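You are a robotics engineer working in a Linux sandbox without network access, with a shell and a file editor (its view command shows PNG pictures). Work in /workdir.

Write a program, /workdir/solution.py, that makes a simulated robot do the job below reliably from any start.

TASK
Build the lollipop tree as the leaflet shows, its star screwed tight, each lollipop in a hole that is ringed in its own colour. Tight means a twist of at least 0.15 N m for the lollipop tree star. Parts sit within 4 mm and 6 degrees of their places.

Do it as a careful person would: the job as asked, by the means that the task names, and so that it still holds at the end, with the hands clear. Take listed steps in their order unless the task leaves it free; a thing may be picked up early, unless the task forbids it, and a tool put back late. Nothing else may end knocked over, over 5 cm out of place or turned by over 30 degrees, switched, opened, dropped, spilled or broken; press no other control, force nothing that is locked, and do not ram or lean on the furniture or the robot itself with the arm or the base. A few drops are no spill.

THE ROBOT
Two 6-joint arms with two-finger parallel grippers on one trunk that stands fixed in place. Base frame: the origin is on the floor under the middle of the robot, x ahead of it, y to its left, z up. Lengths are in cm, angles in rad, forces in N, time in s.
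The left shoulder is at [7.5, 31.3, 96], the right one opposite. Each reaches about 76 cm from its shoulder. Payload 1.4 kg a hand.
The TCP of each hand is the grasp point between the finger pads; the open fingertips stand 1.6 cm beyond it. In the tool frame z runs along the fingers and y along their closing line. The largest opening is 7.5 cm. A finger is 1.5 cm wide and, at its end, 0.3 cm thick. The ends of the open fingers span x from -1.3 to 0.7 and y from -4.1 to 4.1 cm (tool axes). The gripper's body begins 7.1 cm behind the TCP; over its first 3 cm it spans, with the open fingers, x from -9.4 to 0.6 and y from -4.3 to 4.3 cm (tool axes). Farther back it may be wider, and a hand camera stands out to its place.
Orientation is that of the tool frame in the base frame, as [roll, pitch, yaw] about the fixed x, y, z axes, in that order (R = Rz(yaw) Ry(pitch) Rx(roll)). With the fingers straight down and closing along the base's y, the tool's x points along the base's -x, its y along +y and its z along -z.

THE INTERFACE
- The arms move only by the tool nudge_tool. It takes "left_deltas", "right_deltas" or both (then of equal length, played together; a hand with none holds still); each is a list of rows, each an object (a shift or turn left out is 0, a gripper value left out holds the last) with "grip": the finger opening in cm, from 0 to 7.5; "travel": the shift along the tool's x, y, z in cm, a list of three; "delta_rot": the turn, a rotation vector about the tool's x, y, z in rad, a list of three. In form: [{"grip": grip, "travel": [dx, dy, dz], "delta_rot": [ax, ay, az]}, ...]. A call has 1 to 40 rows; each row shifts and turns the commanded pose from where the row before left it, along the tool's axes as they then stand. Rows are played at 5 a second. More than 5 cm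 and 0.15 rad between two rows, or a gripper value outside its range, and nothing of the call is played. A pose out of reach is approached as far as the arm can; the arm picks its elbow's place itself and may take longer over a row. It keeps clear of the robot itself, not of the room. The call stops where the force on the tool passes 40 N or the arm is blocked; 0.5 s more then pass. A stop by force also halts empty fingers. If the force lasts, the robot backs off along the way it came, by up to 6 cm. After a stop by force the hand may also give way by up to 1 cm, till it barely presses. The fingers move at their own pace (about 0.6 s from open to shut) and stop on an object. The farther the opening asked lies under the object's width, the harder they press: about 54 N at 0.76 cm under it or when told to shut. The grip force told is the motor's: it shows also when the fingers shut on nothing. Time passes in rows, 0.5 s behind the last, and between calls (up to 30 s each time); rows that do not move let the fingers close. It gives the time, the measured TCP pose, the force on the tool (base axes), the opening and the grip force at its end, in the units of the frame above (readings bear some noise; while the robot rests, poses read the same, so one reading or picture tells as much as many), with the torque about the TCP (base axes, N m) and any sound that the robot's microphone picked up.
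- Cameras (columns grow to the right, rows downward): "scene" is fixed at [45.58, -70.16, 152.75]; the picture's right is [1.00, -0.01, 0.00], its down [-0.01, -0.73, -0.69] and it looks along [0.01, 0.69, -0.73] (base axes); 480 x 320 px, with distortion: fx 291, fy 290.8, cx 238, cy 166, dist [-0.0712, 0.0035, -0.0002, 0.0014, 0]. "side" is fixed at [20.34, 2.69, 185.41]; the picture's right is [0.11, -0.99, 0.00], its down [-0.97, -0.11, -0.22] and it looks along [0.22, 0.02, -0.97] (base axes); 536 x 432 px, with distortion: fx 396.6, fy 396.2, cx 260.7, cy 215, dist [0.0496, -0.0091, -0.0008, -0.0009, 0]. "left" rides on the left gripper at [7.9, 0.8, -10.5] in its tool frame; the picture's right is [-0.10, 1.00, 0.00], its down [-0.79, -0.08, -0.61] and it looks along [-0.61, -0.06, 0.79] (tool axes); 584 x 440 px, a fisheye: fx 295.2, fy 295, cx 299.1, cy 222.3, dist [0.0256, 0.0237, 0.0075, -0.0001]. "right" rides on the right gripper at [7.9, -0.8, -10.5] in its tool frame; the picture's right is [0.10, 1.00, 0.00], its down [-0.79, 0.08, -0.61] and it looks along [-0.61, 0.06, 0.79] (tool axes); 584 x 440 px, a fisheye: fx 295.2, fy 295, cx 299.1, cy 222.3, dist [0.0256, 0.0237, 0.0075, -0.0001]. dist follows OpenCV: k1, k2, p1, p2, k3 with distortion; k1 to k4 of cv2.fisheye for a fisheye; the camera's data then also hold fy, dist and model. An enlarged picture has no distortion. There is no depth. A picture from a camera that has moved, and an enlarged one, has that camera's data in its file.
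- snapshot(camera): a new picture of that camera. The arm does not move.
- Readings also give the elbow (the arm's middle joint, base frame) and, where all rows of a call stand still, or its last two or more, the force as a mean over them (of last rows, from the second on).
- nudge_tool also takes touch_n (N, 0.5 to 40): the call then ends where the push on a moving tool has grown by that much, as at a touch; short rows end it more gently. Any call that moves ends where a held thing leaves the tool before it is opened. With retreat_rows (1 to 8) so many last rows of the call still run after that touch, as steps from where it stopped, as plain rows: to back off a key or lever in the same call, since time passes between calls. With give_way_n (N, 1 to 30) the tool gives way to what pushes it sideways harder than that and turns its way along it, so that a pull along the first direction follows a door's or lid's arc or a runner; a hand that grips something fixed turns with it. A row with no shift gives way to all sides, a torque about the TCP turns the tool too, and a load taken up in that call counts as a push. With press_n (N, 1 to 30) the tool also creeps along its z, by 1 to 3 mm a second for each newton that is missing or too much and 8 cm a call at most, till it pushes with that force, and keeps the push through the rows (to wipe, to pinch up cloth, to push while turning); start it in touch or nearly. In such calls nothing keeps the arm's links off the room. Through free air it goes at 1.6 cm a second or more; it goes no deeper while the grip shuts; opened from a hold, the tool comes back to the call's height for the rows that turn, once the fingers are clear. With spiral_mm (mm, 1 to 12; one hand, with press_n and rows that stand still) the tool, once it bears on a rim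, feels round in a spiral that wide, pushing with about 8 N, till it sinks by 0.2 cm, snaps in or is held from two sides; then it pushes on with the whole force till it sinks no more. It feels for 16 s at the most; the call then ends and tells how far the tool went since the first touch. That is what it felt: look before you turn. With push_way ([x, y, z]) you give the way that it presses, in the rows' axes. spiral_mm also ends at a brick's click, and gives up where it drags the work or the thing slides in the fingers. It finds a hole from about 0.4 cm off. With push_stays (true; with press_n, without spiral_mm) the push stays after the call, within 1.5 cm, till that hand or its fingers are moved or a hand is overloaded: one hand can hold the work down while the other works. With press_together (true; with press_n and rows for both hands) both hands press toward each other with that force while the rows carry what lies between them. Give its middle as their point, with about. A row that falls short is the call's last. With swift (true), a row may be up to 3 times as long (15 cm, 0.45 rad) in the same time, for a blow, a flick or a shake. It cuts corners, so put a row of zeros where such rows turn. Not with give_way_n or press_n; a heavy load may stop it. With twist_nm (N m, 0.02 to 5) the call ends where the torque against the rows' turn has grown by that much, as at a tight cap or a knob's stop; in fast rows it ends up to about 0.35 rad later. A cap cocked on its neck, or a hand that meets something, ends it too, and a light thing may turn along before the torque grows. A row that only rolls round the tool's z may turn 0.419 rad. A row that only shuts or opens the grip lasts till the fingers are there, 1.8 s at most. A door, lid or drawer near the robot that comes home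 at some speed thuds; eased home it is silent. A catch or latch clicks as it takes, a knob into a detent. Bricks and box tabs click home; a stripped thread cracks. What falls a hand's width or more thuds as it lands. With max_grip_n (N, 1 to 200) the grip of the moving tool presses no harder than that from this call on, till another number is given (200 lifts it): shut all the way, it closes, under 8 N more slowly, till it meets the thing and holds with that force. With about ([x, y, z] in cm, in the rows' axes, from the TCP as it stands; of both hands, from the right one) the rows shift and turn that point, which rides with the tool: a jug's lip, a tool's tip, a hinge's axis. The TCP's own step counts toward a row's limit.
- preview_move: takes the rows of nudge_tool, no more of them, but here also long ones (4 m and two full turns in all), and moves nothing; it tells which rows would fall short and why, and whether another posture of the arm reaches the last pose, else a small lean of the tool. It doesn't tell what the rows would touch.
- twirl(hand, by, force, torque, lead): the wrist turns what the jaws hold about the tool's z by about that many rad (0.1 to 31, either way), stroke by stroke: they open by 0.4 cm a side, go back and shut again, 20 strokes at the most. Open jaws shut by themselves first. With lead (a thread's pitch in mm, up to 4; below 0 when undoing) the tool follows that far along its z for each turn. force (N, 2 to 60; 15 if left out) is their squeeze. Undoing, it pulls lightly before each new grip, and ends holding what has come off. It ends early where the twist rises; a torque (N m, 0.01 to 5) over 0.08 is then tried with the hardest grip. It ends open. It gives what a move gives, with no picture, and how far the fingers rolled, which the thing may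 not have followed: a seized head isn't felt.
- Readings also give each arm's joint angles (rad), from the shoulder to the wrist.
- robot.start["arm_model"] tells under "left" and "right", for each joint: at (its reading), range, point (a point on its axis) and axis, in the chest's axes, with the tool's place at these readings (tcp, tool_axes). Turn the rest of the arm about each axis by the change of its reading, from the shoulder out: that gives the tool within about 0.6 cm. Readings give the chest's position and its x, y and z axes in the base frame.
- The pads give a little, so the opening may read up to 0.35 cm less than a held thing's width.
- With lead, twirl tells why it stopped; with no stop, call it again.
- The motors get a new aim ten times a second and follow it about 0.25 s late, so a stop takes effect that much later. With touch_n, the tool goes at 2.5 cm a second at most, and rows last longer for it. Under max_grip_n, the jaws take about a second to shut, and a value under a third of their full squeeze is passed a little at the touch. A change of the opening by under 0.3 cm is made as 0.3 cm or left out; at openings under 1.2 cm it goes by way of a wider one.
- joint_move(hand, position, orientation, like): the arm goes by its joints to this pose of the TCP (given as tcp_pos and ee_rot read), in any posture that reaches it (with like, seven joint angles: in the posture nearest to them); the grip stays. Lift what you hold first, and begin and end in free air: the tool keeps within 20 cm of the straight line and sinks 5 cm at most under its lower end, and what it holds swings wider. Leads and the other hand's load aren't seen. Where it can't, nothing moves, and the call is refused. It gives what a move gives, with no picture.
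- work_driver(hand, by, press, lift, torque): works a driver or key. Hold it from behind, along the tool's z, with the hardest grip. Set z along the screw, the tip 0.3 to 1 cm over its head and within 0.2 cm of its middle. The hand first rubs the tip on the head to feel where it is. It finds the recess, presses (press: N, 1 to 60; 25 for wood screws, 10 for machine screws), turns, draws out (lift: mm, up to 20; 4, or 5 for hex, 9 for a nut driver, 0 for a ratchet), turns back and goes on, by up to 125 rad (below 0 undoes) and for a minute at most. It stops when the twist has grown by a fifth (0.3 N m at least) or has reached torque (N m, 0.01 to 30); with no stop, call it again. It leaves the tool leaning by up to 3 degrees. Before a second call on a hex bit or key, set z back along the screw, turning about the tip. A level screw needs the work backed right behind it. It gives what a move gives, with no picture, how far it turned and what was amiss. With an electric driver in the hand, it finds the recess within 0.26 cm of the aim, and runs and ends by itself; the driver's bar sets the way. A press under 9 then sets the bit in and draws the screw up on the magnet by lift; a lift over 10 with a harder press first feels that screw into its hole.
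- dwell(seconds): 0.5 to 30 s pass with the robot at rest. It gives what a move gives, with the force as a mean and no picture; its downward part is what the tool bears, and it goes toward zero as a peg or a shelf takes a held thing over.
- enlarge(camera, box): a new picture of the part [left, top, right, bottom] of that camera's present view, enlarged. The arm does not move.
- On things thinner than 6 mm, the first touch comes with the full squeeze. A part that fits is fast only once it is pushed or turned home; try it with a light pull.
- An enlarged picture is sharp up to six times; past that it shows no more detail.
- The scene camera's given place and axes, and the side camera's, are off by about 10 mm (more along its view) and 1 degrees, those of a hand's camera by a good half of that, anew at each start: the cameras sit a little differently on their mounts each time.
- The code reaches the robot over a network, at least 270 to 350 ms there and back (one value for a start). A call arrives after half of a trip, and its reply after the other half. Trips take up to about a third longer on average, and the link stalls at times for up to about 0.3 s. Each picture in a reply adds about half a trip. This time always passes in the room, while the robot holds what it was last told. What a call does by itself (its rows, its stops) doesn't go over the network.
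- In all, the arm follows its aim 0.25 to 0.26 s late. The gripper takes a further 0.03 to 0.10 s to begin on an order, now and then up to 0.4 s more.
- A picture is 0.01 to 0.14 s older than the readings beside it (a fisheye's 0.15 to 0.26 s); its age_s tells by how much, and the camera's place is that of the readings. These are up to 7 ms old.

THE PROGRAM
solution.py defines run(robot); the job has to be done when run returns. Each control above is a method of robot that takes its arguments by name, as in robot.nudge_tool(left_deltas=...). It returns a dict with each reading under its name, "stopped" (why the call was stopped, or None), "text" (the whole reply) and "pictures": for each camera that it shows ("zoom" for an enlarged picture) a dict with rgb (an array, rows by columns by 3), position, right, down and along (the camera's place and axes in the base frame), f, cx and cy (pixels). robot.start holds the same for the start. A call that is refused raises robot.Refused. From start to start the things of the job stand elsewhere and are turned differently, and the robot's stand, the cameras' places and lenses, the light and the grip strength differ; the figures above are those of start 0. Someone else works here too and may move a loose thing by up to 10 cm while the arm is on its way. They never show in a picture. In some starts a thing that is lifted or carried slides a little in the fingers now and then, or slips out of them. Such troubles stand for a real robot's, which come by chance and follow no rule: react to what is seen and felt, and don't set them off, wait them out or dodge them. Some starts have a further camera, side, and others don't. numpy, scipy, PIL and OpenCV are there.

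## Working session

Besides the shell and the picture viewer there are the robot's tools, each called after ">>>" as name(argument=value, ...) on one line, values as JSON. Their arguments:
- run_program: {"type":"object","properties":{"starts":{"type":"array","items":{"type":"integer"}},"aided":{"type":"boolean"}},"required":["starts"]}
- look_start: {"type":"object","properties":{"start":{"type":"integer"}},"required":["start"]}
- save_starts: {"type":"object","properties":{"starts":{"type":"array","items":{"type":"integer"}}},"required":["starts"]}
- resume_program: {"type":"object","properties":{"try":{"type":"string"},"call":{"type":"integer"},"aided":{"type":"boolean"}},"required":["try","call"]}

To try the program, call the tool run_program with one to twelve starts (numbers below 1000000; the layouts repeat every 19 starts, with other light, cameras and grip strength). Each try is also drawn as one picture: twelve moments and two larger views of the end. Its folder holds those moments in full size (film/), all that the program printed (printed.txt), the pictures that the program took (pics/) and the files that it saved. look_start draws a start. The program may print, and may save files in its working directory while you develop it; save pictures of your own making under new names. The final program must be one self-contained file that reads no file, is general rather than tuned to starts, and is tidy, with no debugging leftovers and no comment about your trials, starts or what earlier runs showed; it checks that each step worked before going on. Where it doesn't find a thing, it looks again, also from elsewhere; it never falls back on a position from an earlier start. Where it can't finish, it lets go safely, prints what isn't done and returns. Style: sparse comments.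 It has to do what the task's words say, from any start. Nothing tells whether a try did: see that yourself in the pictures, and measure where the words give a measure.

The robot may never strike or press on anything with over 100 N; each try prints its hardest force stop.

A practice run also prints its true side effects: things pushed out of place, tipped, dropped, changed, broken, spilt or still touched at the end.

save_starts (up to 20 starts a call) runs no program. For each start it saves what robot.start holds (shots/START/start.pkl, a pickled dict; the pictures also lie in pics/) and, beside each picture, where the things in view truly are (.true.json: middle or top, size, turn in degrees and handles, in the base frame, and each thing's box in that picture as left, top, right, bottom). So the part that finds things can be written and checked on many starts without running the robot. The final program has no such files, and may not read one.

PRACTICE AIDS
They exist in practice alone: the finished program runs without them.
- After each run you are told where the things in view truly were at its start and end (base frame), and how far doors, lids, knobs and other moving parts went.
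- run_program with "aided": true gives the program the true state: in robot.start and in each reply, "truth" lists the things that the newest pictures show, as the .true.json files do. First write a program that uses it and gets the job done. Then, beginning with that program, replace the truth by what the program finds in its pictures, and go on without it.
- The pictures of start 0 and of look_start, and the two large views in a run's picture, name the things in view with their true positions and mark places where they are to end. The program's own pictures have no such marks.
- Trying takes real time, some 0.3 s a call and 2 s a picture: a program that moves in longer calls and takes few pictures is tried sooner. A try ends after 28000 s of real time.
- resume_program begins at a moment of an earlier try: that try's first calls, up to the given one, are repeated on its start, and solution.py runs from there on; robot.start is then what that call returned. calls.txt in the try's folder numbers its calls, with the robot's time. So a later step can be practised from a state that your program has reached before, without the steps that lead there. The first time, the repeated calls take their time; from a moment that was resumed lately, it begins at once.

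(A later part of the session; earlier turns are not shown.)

```bash
cd /workdir; cat dev/p1.py dev/p3.py
```

```text
"""Builds the lollipop tree with two arms, guided by the hand cameras. Lengths are in cm."""
import contextlib
import itertools

import cv2
import numpy as np
from scipy import ndimage
from scipy.optimize import least_squares
from scipy.spatial.distance import cdist
from scipy.spatial.transform import Rotation

PI = np.pi
X, Y, Z = np.eye(3)


class Trouble(Exception):
    """A step did not work."""


class Lost(Trouble):
    """A thing is not where it was taken to be."""

    def __init__(self, thing):
        super().__init__(f'the {thing.name} got lost')
        self.thing = thing


class Shifted(Trouble):
    """The tree has moved."""


# ---------------------------------------------------------------- geometry

def norm(v):
    return np.linalg.norm(v, axis=-1)


def unit(v):
    return np.asarray(v, float) / (norm(v)[..., None] + 1e-12)


def pose(p=(0, 0, 0), R=np.eye(3)):
    p = np.asarray(p, float)
    T = np.zeros(np.broadcast_shapes(p.shape[:-1], R.shape[:-2]) + (4, 4))
    T[..., :3, :3], T[..., :3, 3], T[..., 3, 3] = R, p, 1
    return T


def turn(axis, angle=1.0):
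    v = np.asarray(angle, float)[..., None] * axis
    return pose(R=Rotation.from_rotvec(v.reshape(-1, 3)).as_matrix().reshape(v.shape[:-1] + (3, 3)))


def rotvec(T):
    return Rotation.from_matrix(T[..., :3, :3]).as_rotvec()


def twist(x):
    return pose(x[..., :3]) @ turn(x[..., 3:6])


def inv(T):
    R = np.swapaxes(T[..., :3, :3], -1, -2)
    return pose(-(R @ T[..., :3, 3:])[..., 0], R)


def at(T):
    return T[..., :3, 3]


def differ(A, B, distance, rotation):
    return norm(at(A) - at(B)) > distance or norm(rotvec(inv(A) @ B)) > rotation


def axis(T, k=2):
    return T[..., :3, k]


def carry(T, points):
    return np.asarray(points, float) @ np.swapaxes(T[..., :3, :3], -1, -2) + at(T)[..., None, :]


def frame(p, z, x=(0.9, 0.31, 0.17)):
    z = unit(z)
    y = unit(np.cross(z, x))
    return pose(p, np.stack(np.broadcast_arrays(np.cross(y, z), y, z), -1))


def angle(a, b):
    return np.arccos(np.clip(np.sum(unit(a) * unit(b), -1), -1, 1))


def wrap(a, period=2 * PI):
    return (a + period / 2) % period - period / 2


def grid(*values):
    return [g.ravel() for g in np.meshgrid(*values, indexing='ij')]


def circle(n, radius=1.0, z=0.0, start=0.0):
    a = start + np.arange(n) * 2 * PI / n
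    return np.c_[radius * np.cos(a), radius * np.sin(a), np.full(n, z)]


def tube(radius, z0, z1, n=32):
    return np.r_[circle(n, radius, z0), circle(n, radius, z1)]


def brick(xs, ys, zs):
    return np.array(list(itertools.product(xs, ys, zs)), float)


def beads(a, b, r0, r1, n):
    """A row of n spheres (x, y, z, radius) from a to b."""
    return np.linspace([*a, r0], [*b, r1], n)


def spheres(T, local):
    moved = carry(T, local[:, :3])
    return np.concatenate([moved, np.broadcast_to(local[:, 3:], moved.shape[:-1] + (1,))], -1)


def directions(n):
    k = np.arange(n) + 0.5
    z = 1 - 2 * k / n
    return np.c_[np.sqrt(1 - z * z) * np.cos(2.39996 * k), np.sqrt(1 - z * z) * np.sin(2.39996 * k), z]


# ---------------------------------------------------------------- kinematics

UPPER, FORE, WRIST, HAND = 26.4, (24.5, 0, 6.0), 7.4, (4.4, 0, 16.63)
LOW = np.array([-2.0, -1.53, 0.56, -1.535, -1.535, -2.059])
HIGH = np.array([2.0, 2.05, 3.05, 1.535, 1.535, 2.059])
BACKLASH = np.array([0.0019, 0, 0, 0, 0.0007, 0.0003])
FINGER = np.vstack([beads((low + r, r, z), (0.65 - r, r, z), r, r, n) for z, low, r, n in (
    (1.45, -0.75, 0.17, 4), (1.0, -1.15, 0.21, 4), (0.5, -1.55, 0.25, 4), (-0.1, -2.05, 0.31, 4),
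    (-0.9, -2.7, 0.46, 4), (-1.9, -3.6, 0.7, 3), (-3.1, -4.9, 0.95, 3), (-4.5, -6.3, 1.25, 3), (-6, -9.3, 1.35, 5))])
PALM = np.vstack([beads((-8.3, y, -8), (-0.5, y, -8), 1.2, 1.2, n) for y, n in ((-3.2, 5), (-1.1, 2), (1.1, 2), (3.2, 5))]
                 + [beads((-4.4, 0, -10.5), (-4.4, 0, -16.6), 3.7, 3.7, 3), beads((0.5, 0, -11.6), (5.5, 0, -11.6), 1, 1, 3), [[-8.2, 0, -10.2, 1.5]]])


def hand(width):
    """Spheres that fill the gripper at an opening."""
    finger = FINGER + [0, width / 2, 0, 0]
    return np.vstack([finger, finger * [1, -1, 1, 1], PALM])


def links(q):
    """Frames of upper arm, forearm, wrist, wrist yoke and tool, seen from the shoulder."""
    q = np.moveaxis(q, -1, 0)
    upper = turn(Z, q[0]) @ pose(2 * X) @ turn(Y, q[1])
    fore = upper @ pose(UPPER * Z) @ turn(Y, q[2] - PI / 2)
    wrist = fore @ pose(FORE) @ turn(Y, q[3])
    yoke = wrist @ pose(WRIST * X) @ turn(Z, q[4]) @ turn(Y, PI / 2)
    return upper, fore, wrist, yoke, yoke @ turn(Z, q[5]) @ pose(HAND)


def solve(T):
    """Joint angles for tool poses seen from the shoulder; nan out of reach."""
    w = at(T @ pose(-np.array(HAND)))
    q0 = np.arctan2(w[..., 1], w[..., 0])
    Q = turn(Z, -q0) @ T
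    z = axis(Q)
    q4, pitch = np.arcsin(np.clip(z[..., 1], -1, 1)), np.arctan2(-z[..., 2], z[..., 0])
    M = inv(turn(Y, pitch) @ turn(Z, q4) @ turn(Y, PI / 2)) @ Q
    r, h = norm(w[..., :2]) - 2 - WRIST * np.cos(pitch), w[..., 2] + WRIST * np.sin(pitch)
    d = np.hypot(r, h)
    c = (UPPER ** 2 + d ** 2 - np.dot(FORE, FORE)) / (2 * UPPER * d)
    q1 = np.arctan2(r, h) - np.arccos(np.where(np.abs(c) < 1, c, np.nan))
    slope = np.arctan2(UPPER * np.cos(q1) - h, r - UPPER * np.sin(q1)) + np.arctan2(FORE[2], FORE[0])
    return np.stack([q0, q1, slope - q1 + PI / 2, pitch - slope, q4, np.arctan2(M[..., 1, 0], M[..., 0, 0])], -1)


def leeway(q):
    return np.nan_to_num(np.minimum(q - LOW, HIGH - q), nan=-1).min(-1)


# ---------------------------------------------------------------- pictures

def camera_pose(picture):
    R = np.array([picture['right'], picture['down'], picture['along']], float).T
    return pose(picture['position'], Rotation.from_matrix(R).as_matrix())


class View:
    """A hand camera's picture with the joint angles it was taken at."""

    def __init__(self, arm, picture):
        self.arm, self.width, self.rgb = arm, arm.width, picture['rgb']
        self.f = np.array([picture['f'], picture.get('fy', picture['f'])])
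        self.c = np.array([picture['cx'], picture['cy']])
        self.k = picture['dist'] if picture.get('model') == 'fisheye' else None
        self.q = arm.read_joints(camera_pose(picture) @ inv(arm.mount), arm.motors) + arm.slack
        self.cache, self.others = {}, np.zeros((0, 4))
        self.place()

    def place(self):
        self.tool = self.arm.fk(self.q)
        self.T = self.tool @ self.arm.eye

    def bend(self, t):
        return t * np.polyval([*self.k[::-1], 1], t * t)

    def pixel(self, c):
        if self.k is None:
            return c[..., :2] / np.maximum(c[..., 2:], 1e-3) * self.f + self.c
        r = norm(c[..., :2]) + 1e-9
        return c[..., :2] * (self.bend(np.arctan2(r, c[..., 2])) / r)[..., None] * self.f + self.c

    def project(self, points):
        return self.pixel((np.asarray(points, float) - at(self.T)) @ self.T[:3, :3])

    def sight(self, px):
        xy = (np.asarray(px, float) - self.c) / self.f
        if self.k is None:
            return unit(np.concatenate([xy, np.ones_like(xy[..., :1])], -1))
        table = np.linspace(0, 1.6, 800)
        t = np.interp(norm(xy), self.bend(table), table)[..., None]
        return np.concatenate([unit(xy) * np.sin(t), np.cos(t)], -1)

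    def ray(self, px):
        return self.sight(px) @ self.T[:3, :3].T

    def on_level(self, px, z):
        d = self.ray(px)
        return at(self.T) + d * ((z - self.T[2, 3]) / np.minimum(d[..., 2:], -1e-3))

    def sample(self, image, px, outside=0.0):
        px = np.asarray(px, np.float32)
        flat = px.reshape(-1, 2)
        padded = np.resize(flat, (len(flat) // 1024 + 1, 1024, 2))
        out = cv2.remap(image, padded, None, cv2.INTER_LINEAR, borderValue=(outside,) * 4)
        return out.reshape((-1,) + image.shape[2:])[:len(flat)].reshape(px.shape[:-1] + image.shape[2:])

    def kept(self, key, make):
        if key not in self.cache:
            self.cache[key] = np.asarray(make(), np.float32)
        return self.cache[key]

    @property
    def smooth(self):
        return self.kept('smooth', lambda: cv2.GaussianBlur(self.rgb.astype(np.float32), (0, 0), 0.7) + 2)

    @property
    def tone(self):
        """Red-blue and green-magenta log chroma and log brightness, relative to the base's white."""
        mix = np.array([[1, 0, -1], [-0.5, 1, -0.5], [1 / 3, 1 / 3, 1 / 3]]).T
        return self.kept('tone', lambda: np.log(self.smooth / self.arm.white) @ mix)


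# ---------------------------------------------------------------- arms

EMPTY = 0.1


class Arm:
    def __init__(self, robot, name):
        self.robot, self.name = robot, name
        start = robot.start
        model = start['arm_model'][name]
        self.shoulder = np.array([*model['point'][0][:2], model['point'][1][2]]) + start['chest position']
        self.side = np.sign(self.shoulder[1])
        self.rest = np.array([0.35 * self.side, -0.3, 1.8, 1.22, 0, 0])
        self.error, self.slack, self.motors = np.zeros(17), np.zeros(6), np.zeros(6)
        self.white = np.full(3, 190.0)
        self.load, self.hold, self.grasp, self.held_width = None, None, None, 0
        self.idle_twist = [0.1]
        self.read(start)
        self.aim = self.motors
        self.mount = inv(self.reading) @ camera_pose(start['pictures'][name])
        self.lens = View(self, start['pictures'][name])

    def read(self, reply):
        self.reading = pose(reply[self.name + '_tcp_pos'], Rotation.from_euler('xyz', reply[self.name + '_ee_rot']).as_matrix())
        told = np.delete(reply[self.name + '_joint angles'], 2) - [0, 0, 0, 0, PI / 2, 0]
        before, self.motors = self.motors, self.read_joints(self.reading, told * [-self.side, 1, 1, 1, self.side, -self.side])
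        self.slack = np.clip(self.slack + before - self.motors, -BACKLASH, BACKLASH)
        self.q = self.motors + self.slack
        self.width = reply[self.name + '_grip_width']
        self.force = np.array(reply[self.name + '_ft_force'])
        self.torque = np.array(reply[self.name + '_torque'])
        self.stopped = reply['stopped']
        if self.load:
            self.load.T = self.T @ inv(self.hold)

    def read_joints(self, T, q):
        """The joint angles near q that suit the finer reading of the tool's pose."""
        for _ in range(2):
            M = inv(pose(self.shoulder) @ links(q + 1e-5 * np.eye(7, 6, -1))[-1]) @ T
            miss = np.c_[at(M), 15 * rotvec(M)]
            J = (miss[0] - miss[1:]) / 1e-5
            q = q + np.linalg.solve(J @ J.T + 4 * np.eye(6), J @ miss[0])
        return q

    @property
    def root(self):
        return pose(self.shoulder) @ twist(np.r_[self.error[12:], 0])

    def links(self, q):
        return self.root @ np.array(links(q + self.error[:6]))

    def fk(self, q):
        return self.links(q)[-1]

    def ik(self, T):
        return solve(inv(self.root) @ T) - self.error[:6]

    @property
    def T(self):
        return self.fk(self.q)

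    @property
    def bias(self):
        """The shift from where the tool is to where it is told to be."""
        return pose(at(self.fk(self.aim)) - at(self.T))

    @property
    def eye(self):
        return self.mount @ twist(self.error[6:12])

    def gripper(self, width):
        return np.vstack([hand(width), [*carry(self.eye, [-1.3 * Z])[0], 2.2]])

    def body(self, q, width=None, load=None):
        """Spheres that fill the arm from the elbow on, and the room to spare between the hand and the arm itself."""
        upper, fore, wrist, yoke, tool = self.links(q)
        limb = np.concatenate([spheres(fore, beads((0, 0, 2), FORE, 5.5, 4.5, 6)), spheres(wrist, beads((0, 0, 0), (4, 0, 0), 4.5, 4, 2))], -2)
        gripper = spheres(tool, self.gripper(self.width if width is None else width))
        root = spheres(upper, beads((0, 0, -4), UPPER * Z, 7, 5, 6))
        apart = lambda a, b: (norm(a[..., None, :3] - b[..., None, :, :3]) - a[..., None, 3] - b[..., None, :, 3]).min((-1, -2))
        camera, bulk = gripper[..., -1:, :], spheres(tool, np.array([[0, 0, 0, 4], [-4.4, 0, -7, 5.5]]))
        ahead = ((at(yoke) - self.shoulder) * axis(turn(Z, q[..., 0]), 0)).sum(-1)
        spare = np.min([apart(limb, camera) - 0.6, apart(root, np.concatenate([camera, bulk], -2)) - 3.5, ahead - 10], 0)
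        parts = [limb, spheres(yoke, beads((-5, 0, 0), (-7.5, 0, 0), 4, 4, 2)), gripper]
        return np.concatenate(parts + ([] if load is None else [spheres(tool, load)]), -2), spare

    def rows(self, start, end, pace):
        """Joint angles and rows that lead the commanded pose straight through joint space."""
        fine = np.linspace(start, end, 25)
        T = links(fine)[-1]
        step = inv(T[:-1]) @ T[1:]
        cost = np.max([norm(at(step)) / 4.5, norm(rotvec(step)) / 0.135, np.abs(np.diff(fine, axis=0)).max(1) / 0.2], 0)
        cost = np.r_[0, np.cumsum(cost + 1e-9)] / pace
        share = np.interp(np.linspace(0, cost[-1], int(cost[-1]) + 2), cost, np.linspace(0, 1, 25))
        q = start + share[:, None] * (end - start)
        T = links(q)[-1]
        return [(a, {'travel': at(s).tolist(), 'delta_rot': rotvec(s).tolist()}) for a, s in zip(q[1:], inv(T[:-1]) @ T[1:])]

    def play(self, path, pace=1.0, width=None, preview=False, **options):
        """Follows a path of joint angles at a pace for each leg; False if the robot stopped on the way."""
        steps = [s for a, b, p in zip([self.aim, *path], path, np.broadcast_to(pace, len(path))) for s in self.rows(a, b, p)]
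        if steps and width is not None and not self.load:
            steps[0][1]['grip'] = float(width)
        for k in range(0, len(steps), 40):
            aims, rows = zip(*steps[k:k + 40])
            order = {self.name + '_deltas': list(rows)}
            if preview and 'every row is in reach' not in self.robot.preview_move(**order)['text']:
                LOG('   preview', self.robot.last['text'][:300], self.aim, aims[-1])  #D
                return False
            self.read(self.robot.nudge_tool(**order, **options))
            if np.abs(aims[-1] - self.motors).max() > 0.15:
                self.stopped = self.stopped or 'astray'
            self.aim = self.motors if self.stopped else aims[-1]
            LOG('   stop', self.name, self.stopped[:140], at(self.T), self.force, self.width) if self.stopped else 0  #D
            if self.load and self.width < 0.55 * self.held_width:
                self.held_width = self.width
                raise Lost(self.load)
            if self.stopped:
                return False
        return True

    def slide(self, T, speed=4.0, **options):
        """Leads the tool in straight lines to one pose or through several, at a speed in cm/s."""
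        path = []
        for start, end in itertools.pairwise([self.fk(self.aim), *np.reshape(T, (-1, 4, 4))]):
            way, swing = at(end) - at(start), rotvec(end @ inv(start))
            share = np.linspace(0, 1, int(max(norm(way), 15 * norm(swing)) / (0.2 * speed)) + 2)[1:, None]
            path += list(self.ik(pose(at(start) + share * way) @ turn(share * swing) @ pose(R=start[:3, :3])))
        possible = [q for q in path if leeway(q) > -0.02]
        LOG('   cut', len(possible), len(path)) if len(possible) < len(path) else 0  #D
        if len(path) - len(possible) > max(1, 1.5 / (0.2 * speed)):
            raise Trouble(f'the {self.name} arm cannot go straight on')
        return self.play(possible, **options)

    def retreat(self, way):
        """Shifts the hand as far along the way as the arm allows."""
        path = self.ik(pose(np.linspace(0, 1, int(norm(way)) + 2)[1:, None] * way) @ self.fk(self.aim))
        path = list(itertools.takewhile(lambda q: leeway(q) > -0.05, path))
        if path:
            self.play(path)

    def shift_to(self, point):
        self.retreat(point - at(self.fk(self.aim)))

    def back_off(self, distance):
        self.retreat(-distance * axis(self.T))

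    def settle(self, T, point, within, tries=6):
        """Corrects the aim till a point of the tool is near its place in pose T; gives the offset between aim and T."""
        for _ in range(tries):
            off = (carry(T, [point]) - carry(self.T, [point]))[0]
            if norm(off * [1, 1, 0.6]) < within:
                break
            self.slide(pose(0.6 * off * min(1, 0.6 / norm(off))) @ self.fk(self.aim))
        return pose(at(self.fk(self.aim)) - at(T))

    def grip(self, width, force=200):
        self.read(self.robot.nudge_tool(**{self.name + '_deltas': [{'grip': float(width)}]}, max_grip_n=force))
        return self.width

    def snapshot(self):
        return View(self, self.robot.snapshot(camera=self.name)['pictures'][self.name])

    def zoom(self, points, margin=1.0):
        """An enlarged picture that holds the points with a margin around them."""
        c = carry(inv(self.T @ self.eye), np.reshape(points, (-1, 3)))
        px = self.lens.pixel(c)
        size = np.array(self.lens.rgb.shape[1::-1])
        half = np.clip(np.ptp(px, axis=0).max() / 2 + margin * self.lens.f[0] / norm(c).min(), 45, size[1] / 2 - 1)
        middle = np.clip((px.min(0) + px.max(0)) / 2, half, size - half)
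        box = np.r_[middle - half, middle + half].astype(int).tolist()
        reply = self.robot.enlarge(camera=self.name, box=box)
        return View(self, reply['pictures']['zoom'])
```

```bash
cd /workdir; cat dev/p6.py dev/p7.py
```

```text
# ---------------------------------------------------------------- choosing grasps

BACK = 6.0
NEVER = 1e3
REGRASP = 16
NOTCHES = 48


class Grasp:
    """A tool pose in a part's frame that closes on the part's axis at a height, slanted from that axis.

    bother counts against taking the part this way and finish against setting it in place this way."""

    def __init__(self, zone, width, height, slant, depth, roll=0, across=-0.3, skew=0, bother=0.0, finish=NEVER):
        self.zone, self.width, self.bother, self.finish = zone, width, bother, finish
        self.point = np.array([across, 0, depth])
        self.G = pose(height * Z) @ turn(Z, np.radians(roll)) @ turn(X, np.radians(skew)) @ turn(Y, PI - np.radians(slant)) @ pose(-self.point)

    def follows(self, grasp):
        return self.zone != grasp.zone or self.zone == 'side'


def blind(G):
    """Whether a lollipop's ball hides its stick from the camera of a hand that holds the ball in pose G."""
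    return angle(-axis(inv(G)), at(inv(G)) - [7.9, 0, -10.5]) < 0.4 and norm(at(G)) < 2


def grasps_of(kind):
    steep = [s * sign for s in range(45, 136, 15) for sign in (1, -1)]
    if kind == 'lollipop':
        upright = itertools.product(range(-10, 41, 10), (-40, -30, -15, 15, 30, 40), [0.9])
        lying = itertools.product((60, 80, 100), (-30, 30), [0.85])
        for slant, skew, depth in [*itertools.product(range(-120, 121, 10), [0], (0.5, 0.85)), *upright, *lying]:
            finish = ((slant - 10) / 23) ** 2 + (skew / 50) ** 2 + (slant < 0) if -10 <= slant <= 50 else NEVER
            grasp = Grasp('ball', 2.62, 0, slant, depth, across=-0.2, skew=skew, bother=depth, finish=finish)
            grasp.bother += 8 * blind(grasp.G)
            yield grasp
        for height, slant, (depth, risk) in itertools.product((2.8, 3.4, 4.2, 5.2, 6.2), steep, ((0.6, 0.2), (0.95, 0.9), (1.2, 3))):
            yield Grasp('stick', 2 * STICK, -height, slant, depth, bother=risk + 0.2 * abs(height - 4.2) + abs(abs(slant) - 90) / 60)
    if kind == 'trunk':
        for slant in range(-100, 101, 10):
            yield Grasp('shaft', SQUARE, 9.4, slant, 0.3, finish=((slant - 35) / 30) ** 2 if 0 <= slant <= 70 else NEVER)
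        for height, slant, roll, depth in itertools.product((2.5, 4), steep, range(0, 90, 15), (0.3, 0.7)):
            yield Grasp('body', 3.0, height, slant, depth, roll, bother=depth + 0.2 * abs(height - 4) + abs(abs(slant) - 90) / 60)
    if kind == 'tier':
        for slant, roll in itertools.product(range(0, 51, 10), range(0, 90, 10)):
            yield Grasp('hub', 3.3, DISC + 0.1 + 0.5 * np.sin(np.radians(slant)), slant, 1.6, roll, 0.1, finish=((slant - 10) / 20) ** 2)
    if kind == 'bead':
        for slant, height in itertools.product(range(-170, 181, 10), (0.9, 1.3, 1.7)):
            yield Grasp('side', 2.8, height, slant, 0.7, bother=abs(height - 1.5), finish=((slant - 20) / 30) ** 2 if 0 <= slant <= 70 else NEVER)
    if kind == 'star':
        for slant in range(-100, 101, 10):
            yield Grasp('plate', 1.12, 3.9 + 0.2 * (10 < slant < 80), slant, 0.7, finish=((slant - 50) / 50) ** 2 if 0 <= slant <= 90 else NEVER)
        for slant, roll, depth in itertools.product(steep, range(0, 180, 15), (0.5, 0.9)):
            yield Grasp('hub', 2.65, 0.75, slant, depth, roll, 0, bother=depth + abs(abs(slant) - 90) / 60,
                        finish=1 + (slant / 90) ** 2 if 50 < slant < 100 else NEVER)


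def suits(grasp, kind):
    """Whether the hand gets there without meeting the rest of the part."""
    shut, coming = spheres(grasp.G, hand(grasp.width + 0.16)), spheres(grasp.G @ pose(-np.arange(0.5, BACK)[:, None] * Z), hand(grasp.width + 0.6))
    return min(gaps(shut, SOLIDS[kind]).min(), gaps(coming, SOLIDS[kind]).min()) > -0.02


GRASPS = {kind: [g for g in grasps_of(kind) if suits(g, kind)] for kind in SHAPES}
SYMMETRY = {'lollipop': 24, 'trunk': 4, 'tier': 4, 'bead': 24, 'star': 2}
ENTRY = {'lollipop': -TIP, 'trunk': -PEG, 'tier': 0, 'bead': 0, 'star': 0}
SUNK = {'lollipop': 1.5, 'trunk': PEG, 'tier': SHAFT - BODY, 'bead': ROD - BODY - HUB, 'star': 0}
RISE = {'lollipop': 3.0, 'trunk': 3.0, 'tier': 8.0, 'bead': 4.8, 'star': 2.2}


def spins(count):
    return turn(Z, np.arange(count) * 2 * PI / count)


def pinch(gap):
    """The cost of a narrow gap."""
    return np.where(gap > -0.1, 5 * np.exp(-np.maximum(gap, -0.1) / 0.25) + 0.5 * np.exp(-np.abs(gap)), NEVER)


def strain(q):
    """The cost of a posture near the joints' limits or the stretched arm."""
    room = leeway(q)
    return np.where(room > 0.03, 2 * np.exp(-np.abs(room) / 0.08) + 2 * np.exp(-(np.nan_to_num(q[..., 2]) - LOW[2]).clip(0) / 0.15), NEVER)


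def sweeps(cost):
    """From costs for each notch of a full turn, how many notches the hand can go on clockwise from each."""
    return np.cumprod([np.roll(cost < 2.5, k, -2) for k in range(32)], 0).sum(0) - 1


def padded(balls):
    return balls * [1, 1, 1, 1.25] + [0, 0, 0, 0.12]


def crowding(arm, hold, width, G, widths):
    """The cost of a second hand taking a part at each of G while the first has it in a hold."""
    first = padded(np.vstack([spheres(hold @ pose(-back * Z), arm.gripper(width + 1.2)) for back in (0, 2.5, 5)]))
    gap = np.zeros(len(G))
    for width in set(widths):
        second = spheres(G[widths == width] @ pose(-np.array([0, 3])[:, None, None] * Z), padded(arm.gripper(width + 1.6)))
        gap[widths == width] = gaps(second, [], first).min((0, 2))
    return pinch(gap / 2 - 0.1)


class Planner(Table):
    passing = {}

    def awkwardness(self, kind):
        """For each grasp, how hard it is to hand the part on from it."""
        if kind not in self.passing:
            grasps, costs = GRASPS[kind], []
            for grasp in grasps:
                others = [g for g in grasps if g.follows(grasp)]
                others = self.random.choice([g for g in others if g.finish < 2] or others or grasps, 60)
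                G = self.random.choice(spins(SYMMETRY[kind]), 60) @ np.array([g.G for g in others])
                costs.append(np.sort(crowding(self.arms[0], grasp.G, grasp.width, G, np.array([g.width for g in others])))[1])
            self.passing[kind] = 3 + 2 * np.array(costs)
        return self.passing[kind]

    def trial(self, arm, T, stages, skip, give=0.0):
        """The cost of tool poses, each tried in stages: a shift in the room, a step back and an opening.

        give is how far the hand may count on being pushed aside at the end of its way."""
        paths = [arm.ik(pose(shift) @ T @ pose(-back * Z)) for shift, back, _ in stages]
        cost = np.max([strain(q) for q in paths], 0)
        gap = np.full(cost.shape, FAR)
        for q, (shift, back, width) in zip(paths, stages):
            alive = (cost < NEVER) & (gap > -0.1)
            more = give * max(1 - (back + norm(shift)) / 2, 0)
            gap[alive] = np.minimum(gap[alive], self.clearance(arm, q[alive], width, skip, None, alone=True) + more)
        return cost + pinch(gap)

    def blindness(self, eyes, points, thing, others=None):
        """From 0 to 1, how nearly other things or spheres hide one of a thing's points from each of the eyes."""
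        lines = points[..., None, :] + (eyes[:, None, None] - points[..., None, :]) * np.linspace(0.1, 0.85, 18)[:, None]
        free = gaps(np.pad(lines, [(0, 0)] * 3 + [(0, 1)]), self.solids([thing]), others).min((1, 2))
        return np.clip(1 - free / 0.7, 0, 1) ** 2

    def settings(self, arm, thing, holds, width, places):
        """Tool poses that set the thing in each place, for each hold and each way round, and their costs."""
        T = np.asarray(places)[:, None, None] @ spins(4 if SYMMETRY[thing.kind] == 4 else NOTCHES)[:, None] @ np.asarray(holds)
        rise, loose = RISE[thing.kind], width + 0.8
        stages = [(0 * Z, back, loose) for back in (0, 1.5, 3, 5)] + [(z * Z, 0, width) for z in (rise / 2, rise)]
        cost = self.trial(arm, T, stages, [thing])
        alive = cost < NEVER
        slim, hover = thing.kind == 'lollipop', (SUNK[thing.kind] + 0.9) * Z
        shown = carry((T @ inv(np.asarray(holds)))[alive], hover + (ENTRY[thing.kind] + np.array([[0], [3]][:1 + slim])) * Z)
        cost[alive] += (3 + 7 * slim) * self.blindness(at(T[alive] @ arm.eye) + hover, shown, thing)
        if thing.kind == 'star':
            cost += 4 * (1 - sweeps(cost).clip(0, 18) / 18)
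        return T, cost

    def outlook(self, thing, places):
        """For each arm and grasp, the cost of getting the thing into a place from there."""
        grasps = GRASPS[thing.kind]
        last = [k for k, g in enumerate(grasps) if g.finish < NEVER]
        costs = {arm: np.full(len(grasps), NEVER) for arm in self.arms}
        for arm in self.arms:
            for width in {grasps[k].width for k in last}:
                alike = [k for k in last if grasps[k].width == width]
                cost = self.settings(arm, thing, [grasps[k].G for k in alike], width, places)[1]
                costs[arm][alike] = 1.5 * cost.min((0, 1)) + [grasps[k].finish for k in alike]
        passing = np.array([[g.bother if g.follows(held) else NEVER for g in grasps] for held in grasps]) + self.awkwardness(thing.kind)[:, None]
        for arm in self.arms * 2:
            costs[arm] = np.minimum(costs[arm], (passing + costs[self.other(arm)]).min(1))
        return {arm: np.minimum(cost, min(c.min() for c in costs.values()) + REGRASP) for arm, cost in costs.items()}

    def best_pick(self, thing, outlook):
        """Cost, arm, grasp, its pose on the thing and the opening for the best way to pick the thing up."""
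        grasps = GRASPS[thing.kind]
        G = spins(SYMMETRY[thing.kind])[:, None] @ np.array([g.G for g in grasps])
        T = thing.T @ G
        widths = np.array([g.width for g in grasps])
        best, shown = (NEVER, None, None, None, None), thing.middle - np.array([0 * Z, 5 * Z][:1 + thing.placed])
        for (spare, give), arm, width in itertools.product(((1.6, 0), (0.8, 0), (0.8, 0.7)), self.arms, sorted(set(widths))):
            base = outlook[arm] + [g.bother for g in grasps] + pinch(np.array(spare / 2)) + 0.5 * (1 + axis(T)[..., 2]) + 22 * give
            for failed in thing.failures:
                base = base + 8 * np.exp(-(norm(T - failed).sum(-1) / 1.5) ** 2)
            chosen = np.argwhere((widths == width) & (base < best[0]) & (axis(T)[..., 2] < -0.1))
            stages = [(0 * Z, back, width + spare) for back in (0, 1, 2, 3.5)] + [(0 * Z, BACK, 5), (4 * Z, 0, width)]
            if len(chosen):
                tools = T[tuple(chosen.T)]
                cost = base[tuple(chosen.T)] + self.trial(arm, tools, stages, [thing], give)
                alive = cost < best[0]
                for back in 0, 4:
                    cost[alive] += 4 * self.blindness(at(tools[alive] @ pose(-back * Z) @ arm.eye), shown, thing)
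                if thing.placed:
                    cost += strain(arm.ik(frame(at(thing.T), Z, axis(thing.T, 0)) @ G[tuple(chosen.T)]))
                spin, k = chosen[np.argmin(cost)]
                if cost.min() < best[0]:
                    best = (cost.min(), arm, grasps[k], G[spin, k], width + spare)
        return best

    def best_meeting(self, giver, outlook, limit):
        """The giver's joint angles, and the taker's grasp with its pose on the thing, for handing the load over; or None."""
        thing, taker = giver.load, self.other(giver)
        grasps = GRASPS[thing.kind]
        G = spins(SYMMETRY[thing.kind])[:, None] @ np.array([g.G for g in grasps])
        cost = np.tile(outlook[taker] + [g.bother if g.follows(giver.grasp) else NEVER for g in grasps], (len(G), 1))
        alive = cost < min(cost.min() + 4, limit)
        cost[~alive] = NEVER
        cost[alive] += crowding(giver, giver.hold, giver.width, G[alive], np.array([g.width for g in grasps])[alive.nonzero()[1]])
        options = np.argwhere(cost < min(cost.min() + 2.5, NEVER))
        if cost.min() > limit:
            return None

        count = 30000
        spots = carry(self.mat, self.random.uniform([-8, -24, 7], [12, 24, 26], (count, 3)))
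        tools = pose(spots, Rotation.from_quat(self.random.normal(size=(count, 4))).as_matrix())
        q = giver.ik(tools)
        keep = np.flatnonzero((strain(q) < 1) & (axis(tools)[:, 2] < 0.3))[:1500]
        keep = keep[self.clearance(giver, q[keep], alone=True) > 2.5]
        pairs = np.repeat(keep, 60)
        spin, k = options[self.random.integers(len(options), size=len(pairs))].T
        T = tools[pairs] @ inv(giver.hold) @ G[spin, k]
        total = (cost[spin, k] + strain(q[pairs]) + strain(taker.ik(T)) + 0.08 * (spots[pairs, 2] - self.floor)
                 + 0.3 * np.abs(q[pairs] - giver.q).max(1) + 1.0 * (norm(spots[pairs, :2] - self.base[:2, 3]) < 13))
        LOG('   meeting', len(options), cost.min(), len(keep), (total < NEVER).sum(), total.min()) if OFF == '2' else 0  #D
        for n in np.argsort(total)[:min(400, (total < NEVER).sum())]:
            path = taker.ik(T[n] @ pose(-np.array([0, 3, BACK])[:, None] * Z))
            away = giver.ik(tools[pairs[n]] @ pose(-np.array([0, 5])[:, None] * Z))
            if strain(np.r_[path, away]).max() < 1.5 and self.clearance(giver, away, alone=True).min() > 2:
                if self.clearance(taker, path, 5, alone=True).min() > 2 and self.apart(giver, away, taker, path, grasps[k[n]].width + 1.6):
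                    return q[pairs[n]], grasps[k[n]], G[spin[n], k[n]]
        return None

    @staticmethod
    def apart(giver, away, taker, path, width):
        first, second = giver.body(away)[0].reshape(-1, 4), taker.body(path, width)[0].reshape(-1, 4)
        return gaps(padded(first), [], padded(second)).min() > 0


# ---------------------------------------------------------------- handling

SQUEEZE = {'lollipop': 200, 'trunk': 200, 'tier': 200, 'bead': 35, 'star': 35}
LEAN = {'lollipop': [1.43, 1.43, 1.2, 0.95], 'trunk': [PI / 2], 'tier': [0], 'bead': [0, PI], 'star': [0, 1.79]}


class Hands(Planner):
    def sight(self, arm, thing, more=np.zeros((0, 3)), margin=2.2):
        view = arm.zoom(np.r_[carry(thing.T, FILLING[thing.kind][:, :3]), more], margin)
        other = self.other(arm)
        view.others = other.body(other.q)[0]
        return view

    def spot(self, arm, thing, views, doubt=1.0):
        """Corrects a thing's pose from a new picture, which joins the views; False if it isn't there."""
        views.append(self.sight(arm, thing))
        pivot, sway = pose(MIDDLE[thing.kind] * Z), 0.1 if thing.holder else 0 if thing.upright else 0.04
        spread = doubt * np.array([0.25, 0.25, 0.25, 0.06, 0.06, 0.1 if SYMMETRY[thing.kind] < 5 else 1e-3])
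        spread[3:] = 1e-3 if thing.kind == 'lollipop' else spread[3:]
        rolls = [0, 0.5, -0.5] if thing.kind == 'trunk' and len(views) == 1 else [0]
        T, quality = locate(views, thing, thing.T @ turn(Z, rolls), spread, pivot, sway)
        if quality < 0.4:
            views[:] = [self.sight(arm, thing)]
            shifts = carry(frame(0 * Z, thing.middle - at(views[0].T)), circle(7, 0.8))
            turned = thing.T @ turn(Z, np.arange(0.4, PI, 0.4)) if thing.kind == 'star' else []
            T, quality = locate(views, thing, [T, *pose(shifts) @ thing.T, *turned], spread, pivot, sway)
        LOG('   spot', thing.name, at(T) - at(thing.T), np.degrees(rotvec(T @ inv(thing.T))), 'q', quality); SHOT(views[-1], 'spot', (thing.pieces, T))  #D
        seen = quality > 0.35 and angle(axis(T), axis(thing.T)) < 0.45
        if seen:
            thing.T = T
        return seen

    def check_hold(self, arm, view=None, more=()):
        """Measures with either camera how the load sits in the hand; False if that stays in doubt."""
        thing = arm.load
        view = view or self.sight(arm, thing)
        expected, pivot = thing.T, arm.hold @ pose(arm.grasp.point)
        spread = np.array([0.2, 0.1, 0.2, 0.08, 0.15, 0.08]) * (1 if view.arm is arm else [1.5, 3, 1.5, 1, 1, 1])
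        spread[3:] = 1e-3 if arm.grasp.zone == 'ball' else spread[3:]
        T, quality = locate([view], thing, [expected], spread, pivot, 0.15, more)
        if quality <= 0.4:
            wide = self.sight(view.arm, thing, margin=5.5)
            swings = [0] if arm.grasp.zone == 'ball' else np.arange(-5, 6) * 0.22
            slid = pose(0.8 * np.array([Z, -Z, axis(T), -axis(T)])) @ expected
            other, better = locate([wide], thing, [*expected @ pivot @ turn(Y, swings) @ inv(pivot), *slid], spread, pivot, 0.6, more)
            if better > max(quality + 0.05, 0.45):
                T, quality, view = other, better, wide
        LOG('   hold', thing.name, view.arm.name, at(inv(arm.T) @ T), axis(inv(arm.T) @ T), 'moved', at(inv(arm.T) @ T) - at(inv(arm.hold)), np.degrees(angle(axis(T), axis(expected))), 'q', quality); SHOT(view, 'hold', (thing.pieces, T))  #D
        if quality > 0.22:
            thing.T, arm.hold = T, inv(T) @ arm.T
        elif more:
            raise Lost(thing)
        return quality > 0.4

    def examine(self, arm, view):
        """Checks the hold with the help of the other camera, which looks from the side."""
        thing, other = arm.load, self.other(arm)
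        q = self.lookouts(other, thing.middle, 22, 48)
        if len(q):
            eyes = at(other.fk(q) @ other.eye)
            across = unit(np.cross(axis(thing.T), thing.middle - at(view.T)))
            hidden = self.blindness(eyes, carry(thing.T, FILLING[thing.kind][-5::2, :3]), thing, arm.body(arm.q)[0])
            cost = 4 * hidden - 2 * np.abs(unit(eyes - thing.middle) @ across) + 0.03 * norm(eyes - thing.middle) + 0.15 * np.abs(q - other.q).max(1)
            if self.reach(other, q[cost.argmin()], 7.5, polite=False):
                side = self.sight(other, thing, margin=4)
                self.park(other)
                SHOT(side, 'side', (thing.pieces, thing.T))  #D
                return self.check_hold(arm, view, [side])
        return False

    def take(self, arm, thing, grasp, G, opening, views):
        """Closes the hand, which stands back from the grasp, on the thing."""
        near = G @ pose(-2.5 * Z)
        roomy = self.clearance(arm, arm.ik(thing.T @ near), 4, [thing]) > 0.4
        arm.slide(arm.bias @ thing.T @ near, 6, width=max(opening, 4 * roomy))
        if not self.spot(arm, thing, views, 0.5) and not thing.holder:
            arm.back_off(BACK - 2.5)
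            return False
        bias = arm.settle(thing.T @ near, grasp.point, 0.15, 3)
        arm.grip(opening)
        arm.slide(bias @ thing.T @ G, 3)
        arm.settle(thing.T @ G, grasp.point, 0.12, 2)
        LOG('   take', arm.name, grasp.zone, 'off', at(inv(thing.T @ G) @ arm.T), np.degrees(rotvec(inv(thing.T @ G) @ arm.T)))  #D
        return self.close(arm, thing, grasp, G, opening)

    def close(self, arm, thing, grasp, G, opening):
        hold = G @ pose(at(inv(thing.T @ G) @ arm.T) * [1, 0, 1])
        width = arm.grip(0, SQUEEZE[thing.kind])
        LOG('   width', width, grasp.width, arm.robot.last[arm.name + '_finger_force'])  #D
        if not max(grasp.width - 0.45, EMPTY) < width < grasp.width + 0.35:
            arm.grip(max(opening, width + 0.4))
            arm.back_off(BACK)
            return False
        if thing.holder:
            thing.holder.load = None
        thing.holder, arm.load, arm.grasp, arm.hold, arm.held_width = arm, thing, grasp, hold, width
        return True

    def let_go(self, arm, spare, back=5.0):
        if arm.load:
            arm.load.holder, arm.load = None, None
        arm.grip(max(arm.width + spare, 1.3))
        arm.back_off(back)

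    def lift(self, arm):
        """Raises the load; a stick that binds in its hole is eased out, or else let go."""
        start, aim = at(arm.T), at(arm.fk(arm.aim))
        for _ in range(3):
            arm.shift_to(aim + 4 * Z)
            if at(arm.bias)[2] < 1.6:
                return True
            astray = unit((at(arm.T) - start) * [1, 1, 0])
            for sway in 0 * Z, -astray, *carry(frame(0 * Z, Z, astray), circle(3, 0.7)):
                arm.shift_to(aim + sway + 2.6 * Z)
                LOG('   bound', at(arm.T) - start, at(arm.bias), arm.force)  #D
                if at(arm.bias)[2] < 1.1:
                    break
        arm.shift_to(aim + (at(arm.T) - start) * Z)
        self.let_go(arm, 1.2)
        return False

    def pick(self, thing, outlook):
        """Takes a thing and lifts it, unless it stands on the tree."""
        for arm in self.arms:
            if arm.load:
                self.set_aside(arm)
        for _ in range(4):
            cost, arm, grasp, G, opening = self.best_pick(thing, outlook)
            if cost >= NEVER:
                raise Trouble(f'the {thing.name} is out of reach')
            LOG('pick', thing.name, cost, arm.name, grasp.zone, at(thing.T), 'axis in tool', axis(inv(G)), opening, arm.robot.clock)  #D
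            self.park(self.other(arm))
            planned, views = thing.T @ G, []
            if not self.reach(arm, arm.ik(planned @ pose(-BACK * Z)), 5.0):
                thing.failures.append(planned)
                continue
            if not self.spot(arm, thing, views):
                thing.failures.append(planned)
                if thing.placed:
                    continue
                raise Lost(thing)
            if not differ(planned, thing.T @ G, 0.5, 0.1):
                thing.failures.append(planned)
                if self.take(arm, thing, grasp, G, opening, views) and (thing.placed or self.lift(arm)):
                    if not thing.placed:
                        self.check_hold(arm)
                    return
        raise Trouble(f'the {thing.name} was missed')

    def hand_over(self, giver, q, grasp, G):
        thing, taker = giver.load, self.other(giver)
        LOG('hand over', thing.name, 'to', taker.name, grasp.zone, 'axis in tool', axis(inv(G)), at(giver.fk(q)), giver.robot.clock)  #D
        self.park(taker)
        self.go(giver, q)
        own = self.sight(giver, thing)
        self.check_hold(giver, own)
        planned = thing.T @ G
        if not self.reach(taker, taker.ik(planned @ pose(-BACK * Z)), 5.0, polite=False):
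            return False
        views = [self.sight(taker, thing)]
        self.check_hold(giver, views[0], [own])
        if differ(planned, thing.T @ G, 1.3, 0.2) or not self.take(taker, thing, grasp, G, grasp.width + 1.6, views):
            return False
        self.let_go(giver, 1.2)
        self.check_hold(taker, more=[self.sight(giver, thing)])
        self.park(giver)
        return True

    def set_aside(self, arm, outlook=None):
        """Lays the load on a free part of the mat, if an outlook is given where it is best taken up again."""
        thing, count = arm.load, 8000
        corner, filling = np.r_[self.mat_size - 4.5, 0], FILLING[thing.kind]
        rolls = self.random.choice(spins(SYMMETRY[thing.kind]), count)
        P = turn(Z, self.random.uniform(-PI, PI, count)) @ turn(X, self.random.choice(LEAN[thing.kind], count)) @ rolls
        lowest = (carry(P, filling[:, :3])[..., 2] - filling[:, 3]).min(1)
        P = self.mat @ pose(self.random.uniform(-corner, corner, (count, 3)) + (0.15 - lowest)[:, None] * Z) @ P
        P = P[(strain(arm.ik(P @ arm.hold)) < 2) & (axis(P @ arm.hold)[:, 2] < -0.2)]
        balls = spheres(P, filling)
        room = np.minimum(gaps(balls, [s for s in self.solids() if s not in self.fixtures[:2]]).min(1),
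                          (self.mat_size - np.abs(carry(inv(self.mat), balls[..., :3])[..., :2])).min((1, 2)) - 1)
        stages = [(0 * Z, back, arm.width + 1) for back in (0, 2.5, 5)] + [(4 * Z, 0, arm.width)]
        fall = (at(P)[:, 2] - self.floor - 1.6).clip(0) * (thing.kind == 'lollipop')
        cost = self.trial(arm, P @ arm.hold, stages, [thing], 0.3) + pinch(room / 3) + 0.02 * norm(at(P) - at(thing.T)) + 4 * fall
        best = np.argsort(cost)[:min(8, (cost < NEVER).sum())]
        for k in best if outlook else ():
            cost[k] += min(self.best_pick(Thing(thing.kind, P[k]), outlook)[0], 50)
        self.park(self.other(arm))
        for k in sorted(best, key=cost.__getitem__):
            LOG('set aside', thing.name, at(P[k]), axis(P[k]), cost[k])  #D
            if self.reach(arm, arm.ik(pose(4 * Z) @ P[k] @ arm.hold)):
                arm.slide(arm.bias @ P[k] @ arm.hold, 3)
                thing.failures = []
                self.let_go(arm, 1.0)
                if fall[k] > 0.5:
                    raise Lost(thing)
                return
        raise Trouble(f'there is no room for the {thing.name}')

    def best_setting(self, arm, place):
        """Cost and tool pose for setting the load in its place as it is held."""
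        T, cost = (a[0, :, 0] for a in self.settings(arm, arm.load, [arm.hold], arm.width, [place]))
        cost = cost + 0.1 * np.nan_to_num(np.abs(arm.ik(T) - arm.q).max(-1))
        return cost.min() + 20 * (arm.load.kind == 'lollipop' and blind(arm.hold)), T[np.argmin(cost)]

    def bring(self, thing, place, outlook):
        """Gets the thing into a hand that can set it in its place; gives the tool's pose there."""
        least, misses = min(cost.min() for cost in outlook.values()), 0
        for step in range(9):
            if not thing.holder:
                self.pick(thing, outlook)
            arm = thing.holder
            cost, T = self.best_setting(arm, place)
            LOG('setting', cost, arm.grasp.finish, 'least', least)  #D
            if 1.5 * cost + arm.grasp.finish < least + 7 + 2 * (step - misses):
                return T
            meeting = self.best_meeting(arm, outlook, least + REGRASP)
            if not meeting:
                self.set_aside(arm, outlook)
            elif not self.hand_over(arm, *meeting):
                LOG('TROUBLE hand-over missed')  #D
                misses += 1
                if misses == 3:
                    raise Lost(thing)
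        raise Trouble(f'the {thing.name} cannot be turned the right way')
```

```bash
cd /workdir; awk '$1>=192 && $1<=262' runs/052_start9/log.txt | grep -E "pick|spot|release|LEAN|ball" | cut -c1-220; echo; awk '$1<=73' runs/052_start9/log.txt | grep -E "pick|release|LEAN" | cut -c1-220
```

```text
192    ball [-0.24  0.18  5.92] from [-0.34  0.41  5.69] q 0.81
192 pick pink lollipop 1.81 left ball [46.04  4.3  93.35] axis in tool [-0.17  0.26 -0.95] 4.22 2434.0
195    spot pink lollipop [ 0.25 -0.11  0.15] [-0. -0. -0.] q 0.89
197    spot pink lollipop [0.02 0.01 0.01] [-0. -0.  0.] q 0.86
201    take left ball off [0.01 0.02 0.01] [-0.27  0.1  -0.  ]
203    ball [-0.01  0.09  5.92] from [-0.03  0.04  5.93] q 0.59
204    release 0 1.6 [-1.2   4.99  8.07  1.44] closing [ 0.4  -0.88  0.27] ball [0.38 0.42 5.9 ] axis [3.05 3.62]
207    ball [0.8  0.8  5.92] from [0.42 0.4  5.86] q 0.88
207    LEAN pink lollipop [0.8  0.8  5.92] truth ([47.0, 5.6, 89.7], 9, -116.0) 2454.4
207 pick pink lollipop 1.86 right ball [45.97 -1.57 93.33] axis in tool [-0.15  0.5  -0.85] 4.22 2454.4
212    spot pink lollipop [-0.03  0.38 -0.07] [ 0. -0.  0.] q 0.84
214    spot pink lollipop [-0.01  0.02  0.01] [-0. -0.  0.] q 0.89
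219    take right ball off [0.08 0.03 0.06] [-0.08 -0.   -0.01]
221    ball [-0.76  0.77  5.92] from [-0.62  0.74  5.61] q 0.35
222    release 3 1.6 [-1.2   4.76  4.83 -1.3 ] closing [-0.02  0.83  0.56] ball [ 0.63 -0.27  5.92] axis [ 3.53 -4.11]
225    ball [-0.8  -0.8   5.92] from [0.27 0.13 5.65] q 0.91
225    LEAN pink lollipop [-0.8  -0.8   5.92] truth ([46.1, -1.4, 89.7], 9, -71.0) 2482.7
225 pick pink lollipop 1.3 left ball [39.76  4.63 93.35] axis in tool [-0.34  0.   -0.94] 4.22 2482.7
230    spot pink lollipop [-0.39 -0.43  0.21] [ 0. -0.  0.] q 0.76
230 pick pink lollipop 1.28 left ball [39.37  4.2  93.56] axis in tool [-0.34  0.   -0.94] 4.22 2491.0
233    spot pink lollipop [-0.05 -0.05 -0.01] [ 0. -0.  0.] q 0.82
235    spot pink lollipop [ 0.    0.   -0.01] [ 0. -0. -0.] q 0.8
238    take left ball off [ 0.01  0.02 -0.04] [ 0.09 -0.04  0.07]
240    ball [-0.16  0.62  5.92] from [-0.1   0.66  5.94] q 0.52
241    release 0 1.6 [-1.46  5.02  5.69 -1.24] closing [ 0.11 -0.99 -0.05] ball [0.51 0.55 5.89] axis [3.7  4.14]
244    ball [0.87 0.68 5.92] from [0.49 0.6  5.9 ] q 0.8
244    LEAN pink lollipop [0.87 0.68 5.92] truth ([40.7, -1.2, 89.7], 8, 22.0) 2509.4
244 pick pink lollipop 1.47 right ball [39.7  -1.85 93.33] axis in tool [-0.34  0.   -0.94] 4.22 2509.4
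249    spot pink lollipop [ 0.43 -0.05  0.21] [0. 0. 0.] q 0.8
251    spot pink lollipop [0.03 0.01 0.01] [ 0.  0. -0.] q 0.79
254    take right ball off [0.03 0.02 0.14] [ 0.23 -0.04  0.04]
256    ball [-0.59  0.65  5.92] from [-0.54  0.65  5.91] q 0.45
257    release 3 1.6 [-1.15  4.85  4.86 -1.25] closing [ 0.09 -0.99 -0.15] ball [ 0.38 -0.44  5.88] axis [ 3.56 -3.67]
260    ball [ 0.83 -0.69  5.92] from [ 0.37 -0.53  5.92] q 0.79
260    LEAN pink lollipop [ 0.83 -0.69  5.92] truth ([39.7, -1.2, 89.7], 9, 22.0) 2534.3

0 pick pink lollipop 2.08 left ball [45.64  4.1  93.35] axis in tool [-0.33  0.26 -0.91] 4.22 0
12    release 0 1.6 [  -0.93    4.83 1004.62  998.69] closing [ 0.41 -0.89  0.19] ball [0.38 0.45 5.96] axis [3.31 3.69]
15    LEAN pink lollipop [0.83 0.8  5.92] truth ([47.1, 5.4, 89.7], 8, -114.0) 2138.9
15 pick pink lollipop 2.1 right ball [45.59 -1.25 93.33] axis in tool [-0.33 -0.26 -0.91] 4.22 2138.9
29    release 3 1.6 [-0.58  4.99  4.9  -1.23] closing [-0.21 -0.93 -0.31] ball [ 0.64 -0.45  5.84] axis [ 3.61 -3.75]
32    LEAN pink lollipop [ 0.84 -0.27  5.92] truth ([46.7, -1.9, 89.7], 6, -73.0) 2168.6
32 pick pink lollipop 1.51 left ball [39.97  4.19 93.34] axis in tool [-0.34  0.   -0.94] 4.22 2168.6
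38 pick pink lollipop 1.8 left ball [40.89  4.69 93.37] axis in tool [-0.34  0.   -0.94] 4.22 2179.1
49    release 0 1.6 [-1.28 10.47  4.79 -1.21] closing [-0.36 -0.91  0.18] ball [0.43 0.42 5.97] axis [3.99 3.83]
52    LEAN pink lollipop [0.86 0.66 5.92] truth ([40.0, -0.5, 89.7], 7, 29.0) 2200.0
52 pick pink lollipop 1.41 right ball [39.77 -1.44 93.33] axis in tool [-0.34  0.   -0.94] 4.22 2200.0
58 pick pink lollipop 1.39 right ball [39.16 -0.76 93.46] axis in tool [-0.34  0.   -0.94] 4.22 2209.0
70    release 3 1.6 [-1.36  5.04  5.06 -1.42] closing [ 0.07 -1.   -0.06] ball [ 0.55 -0.56  5.8 ] axis [ 3.42 -3.14]
73    LEAN pink lollipop [-0.56 -0.62  5.92] truth ([40.1, -0.5, 89.7], 8, 25.0) 2229.5
```

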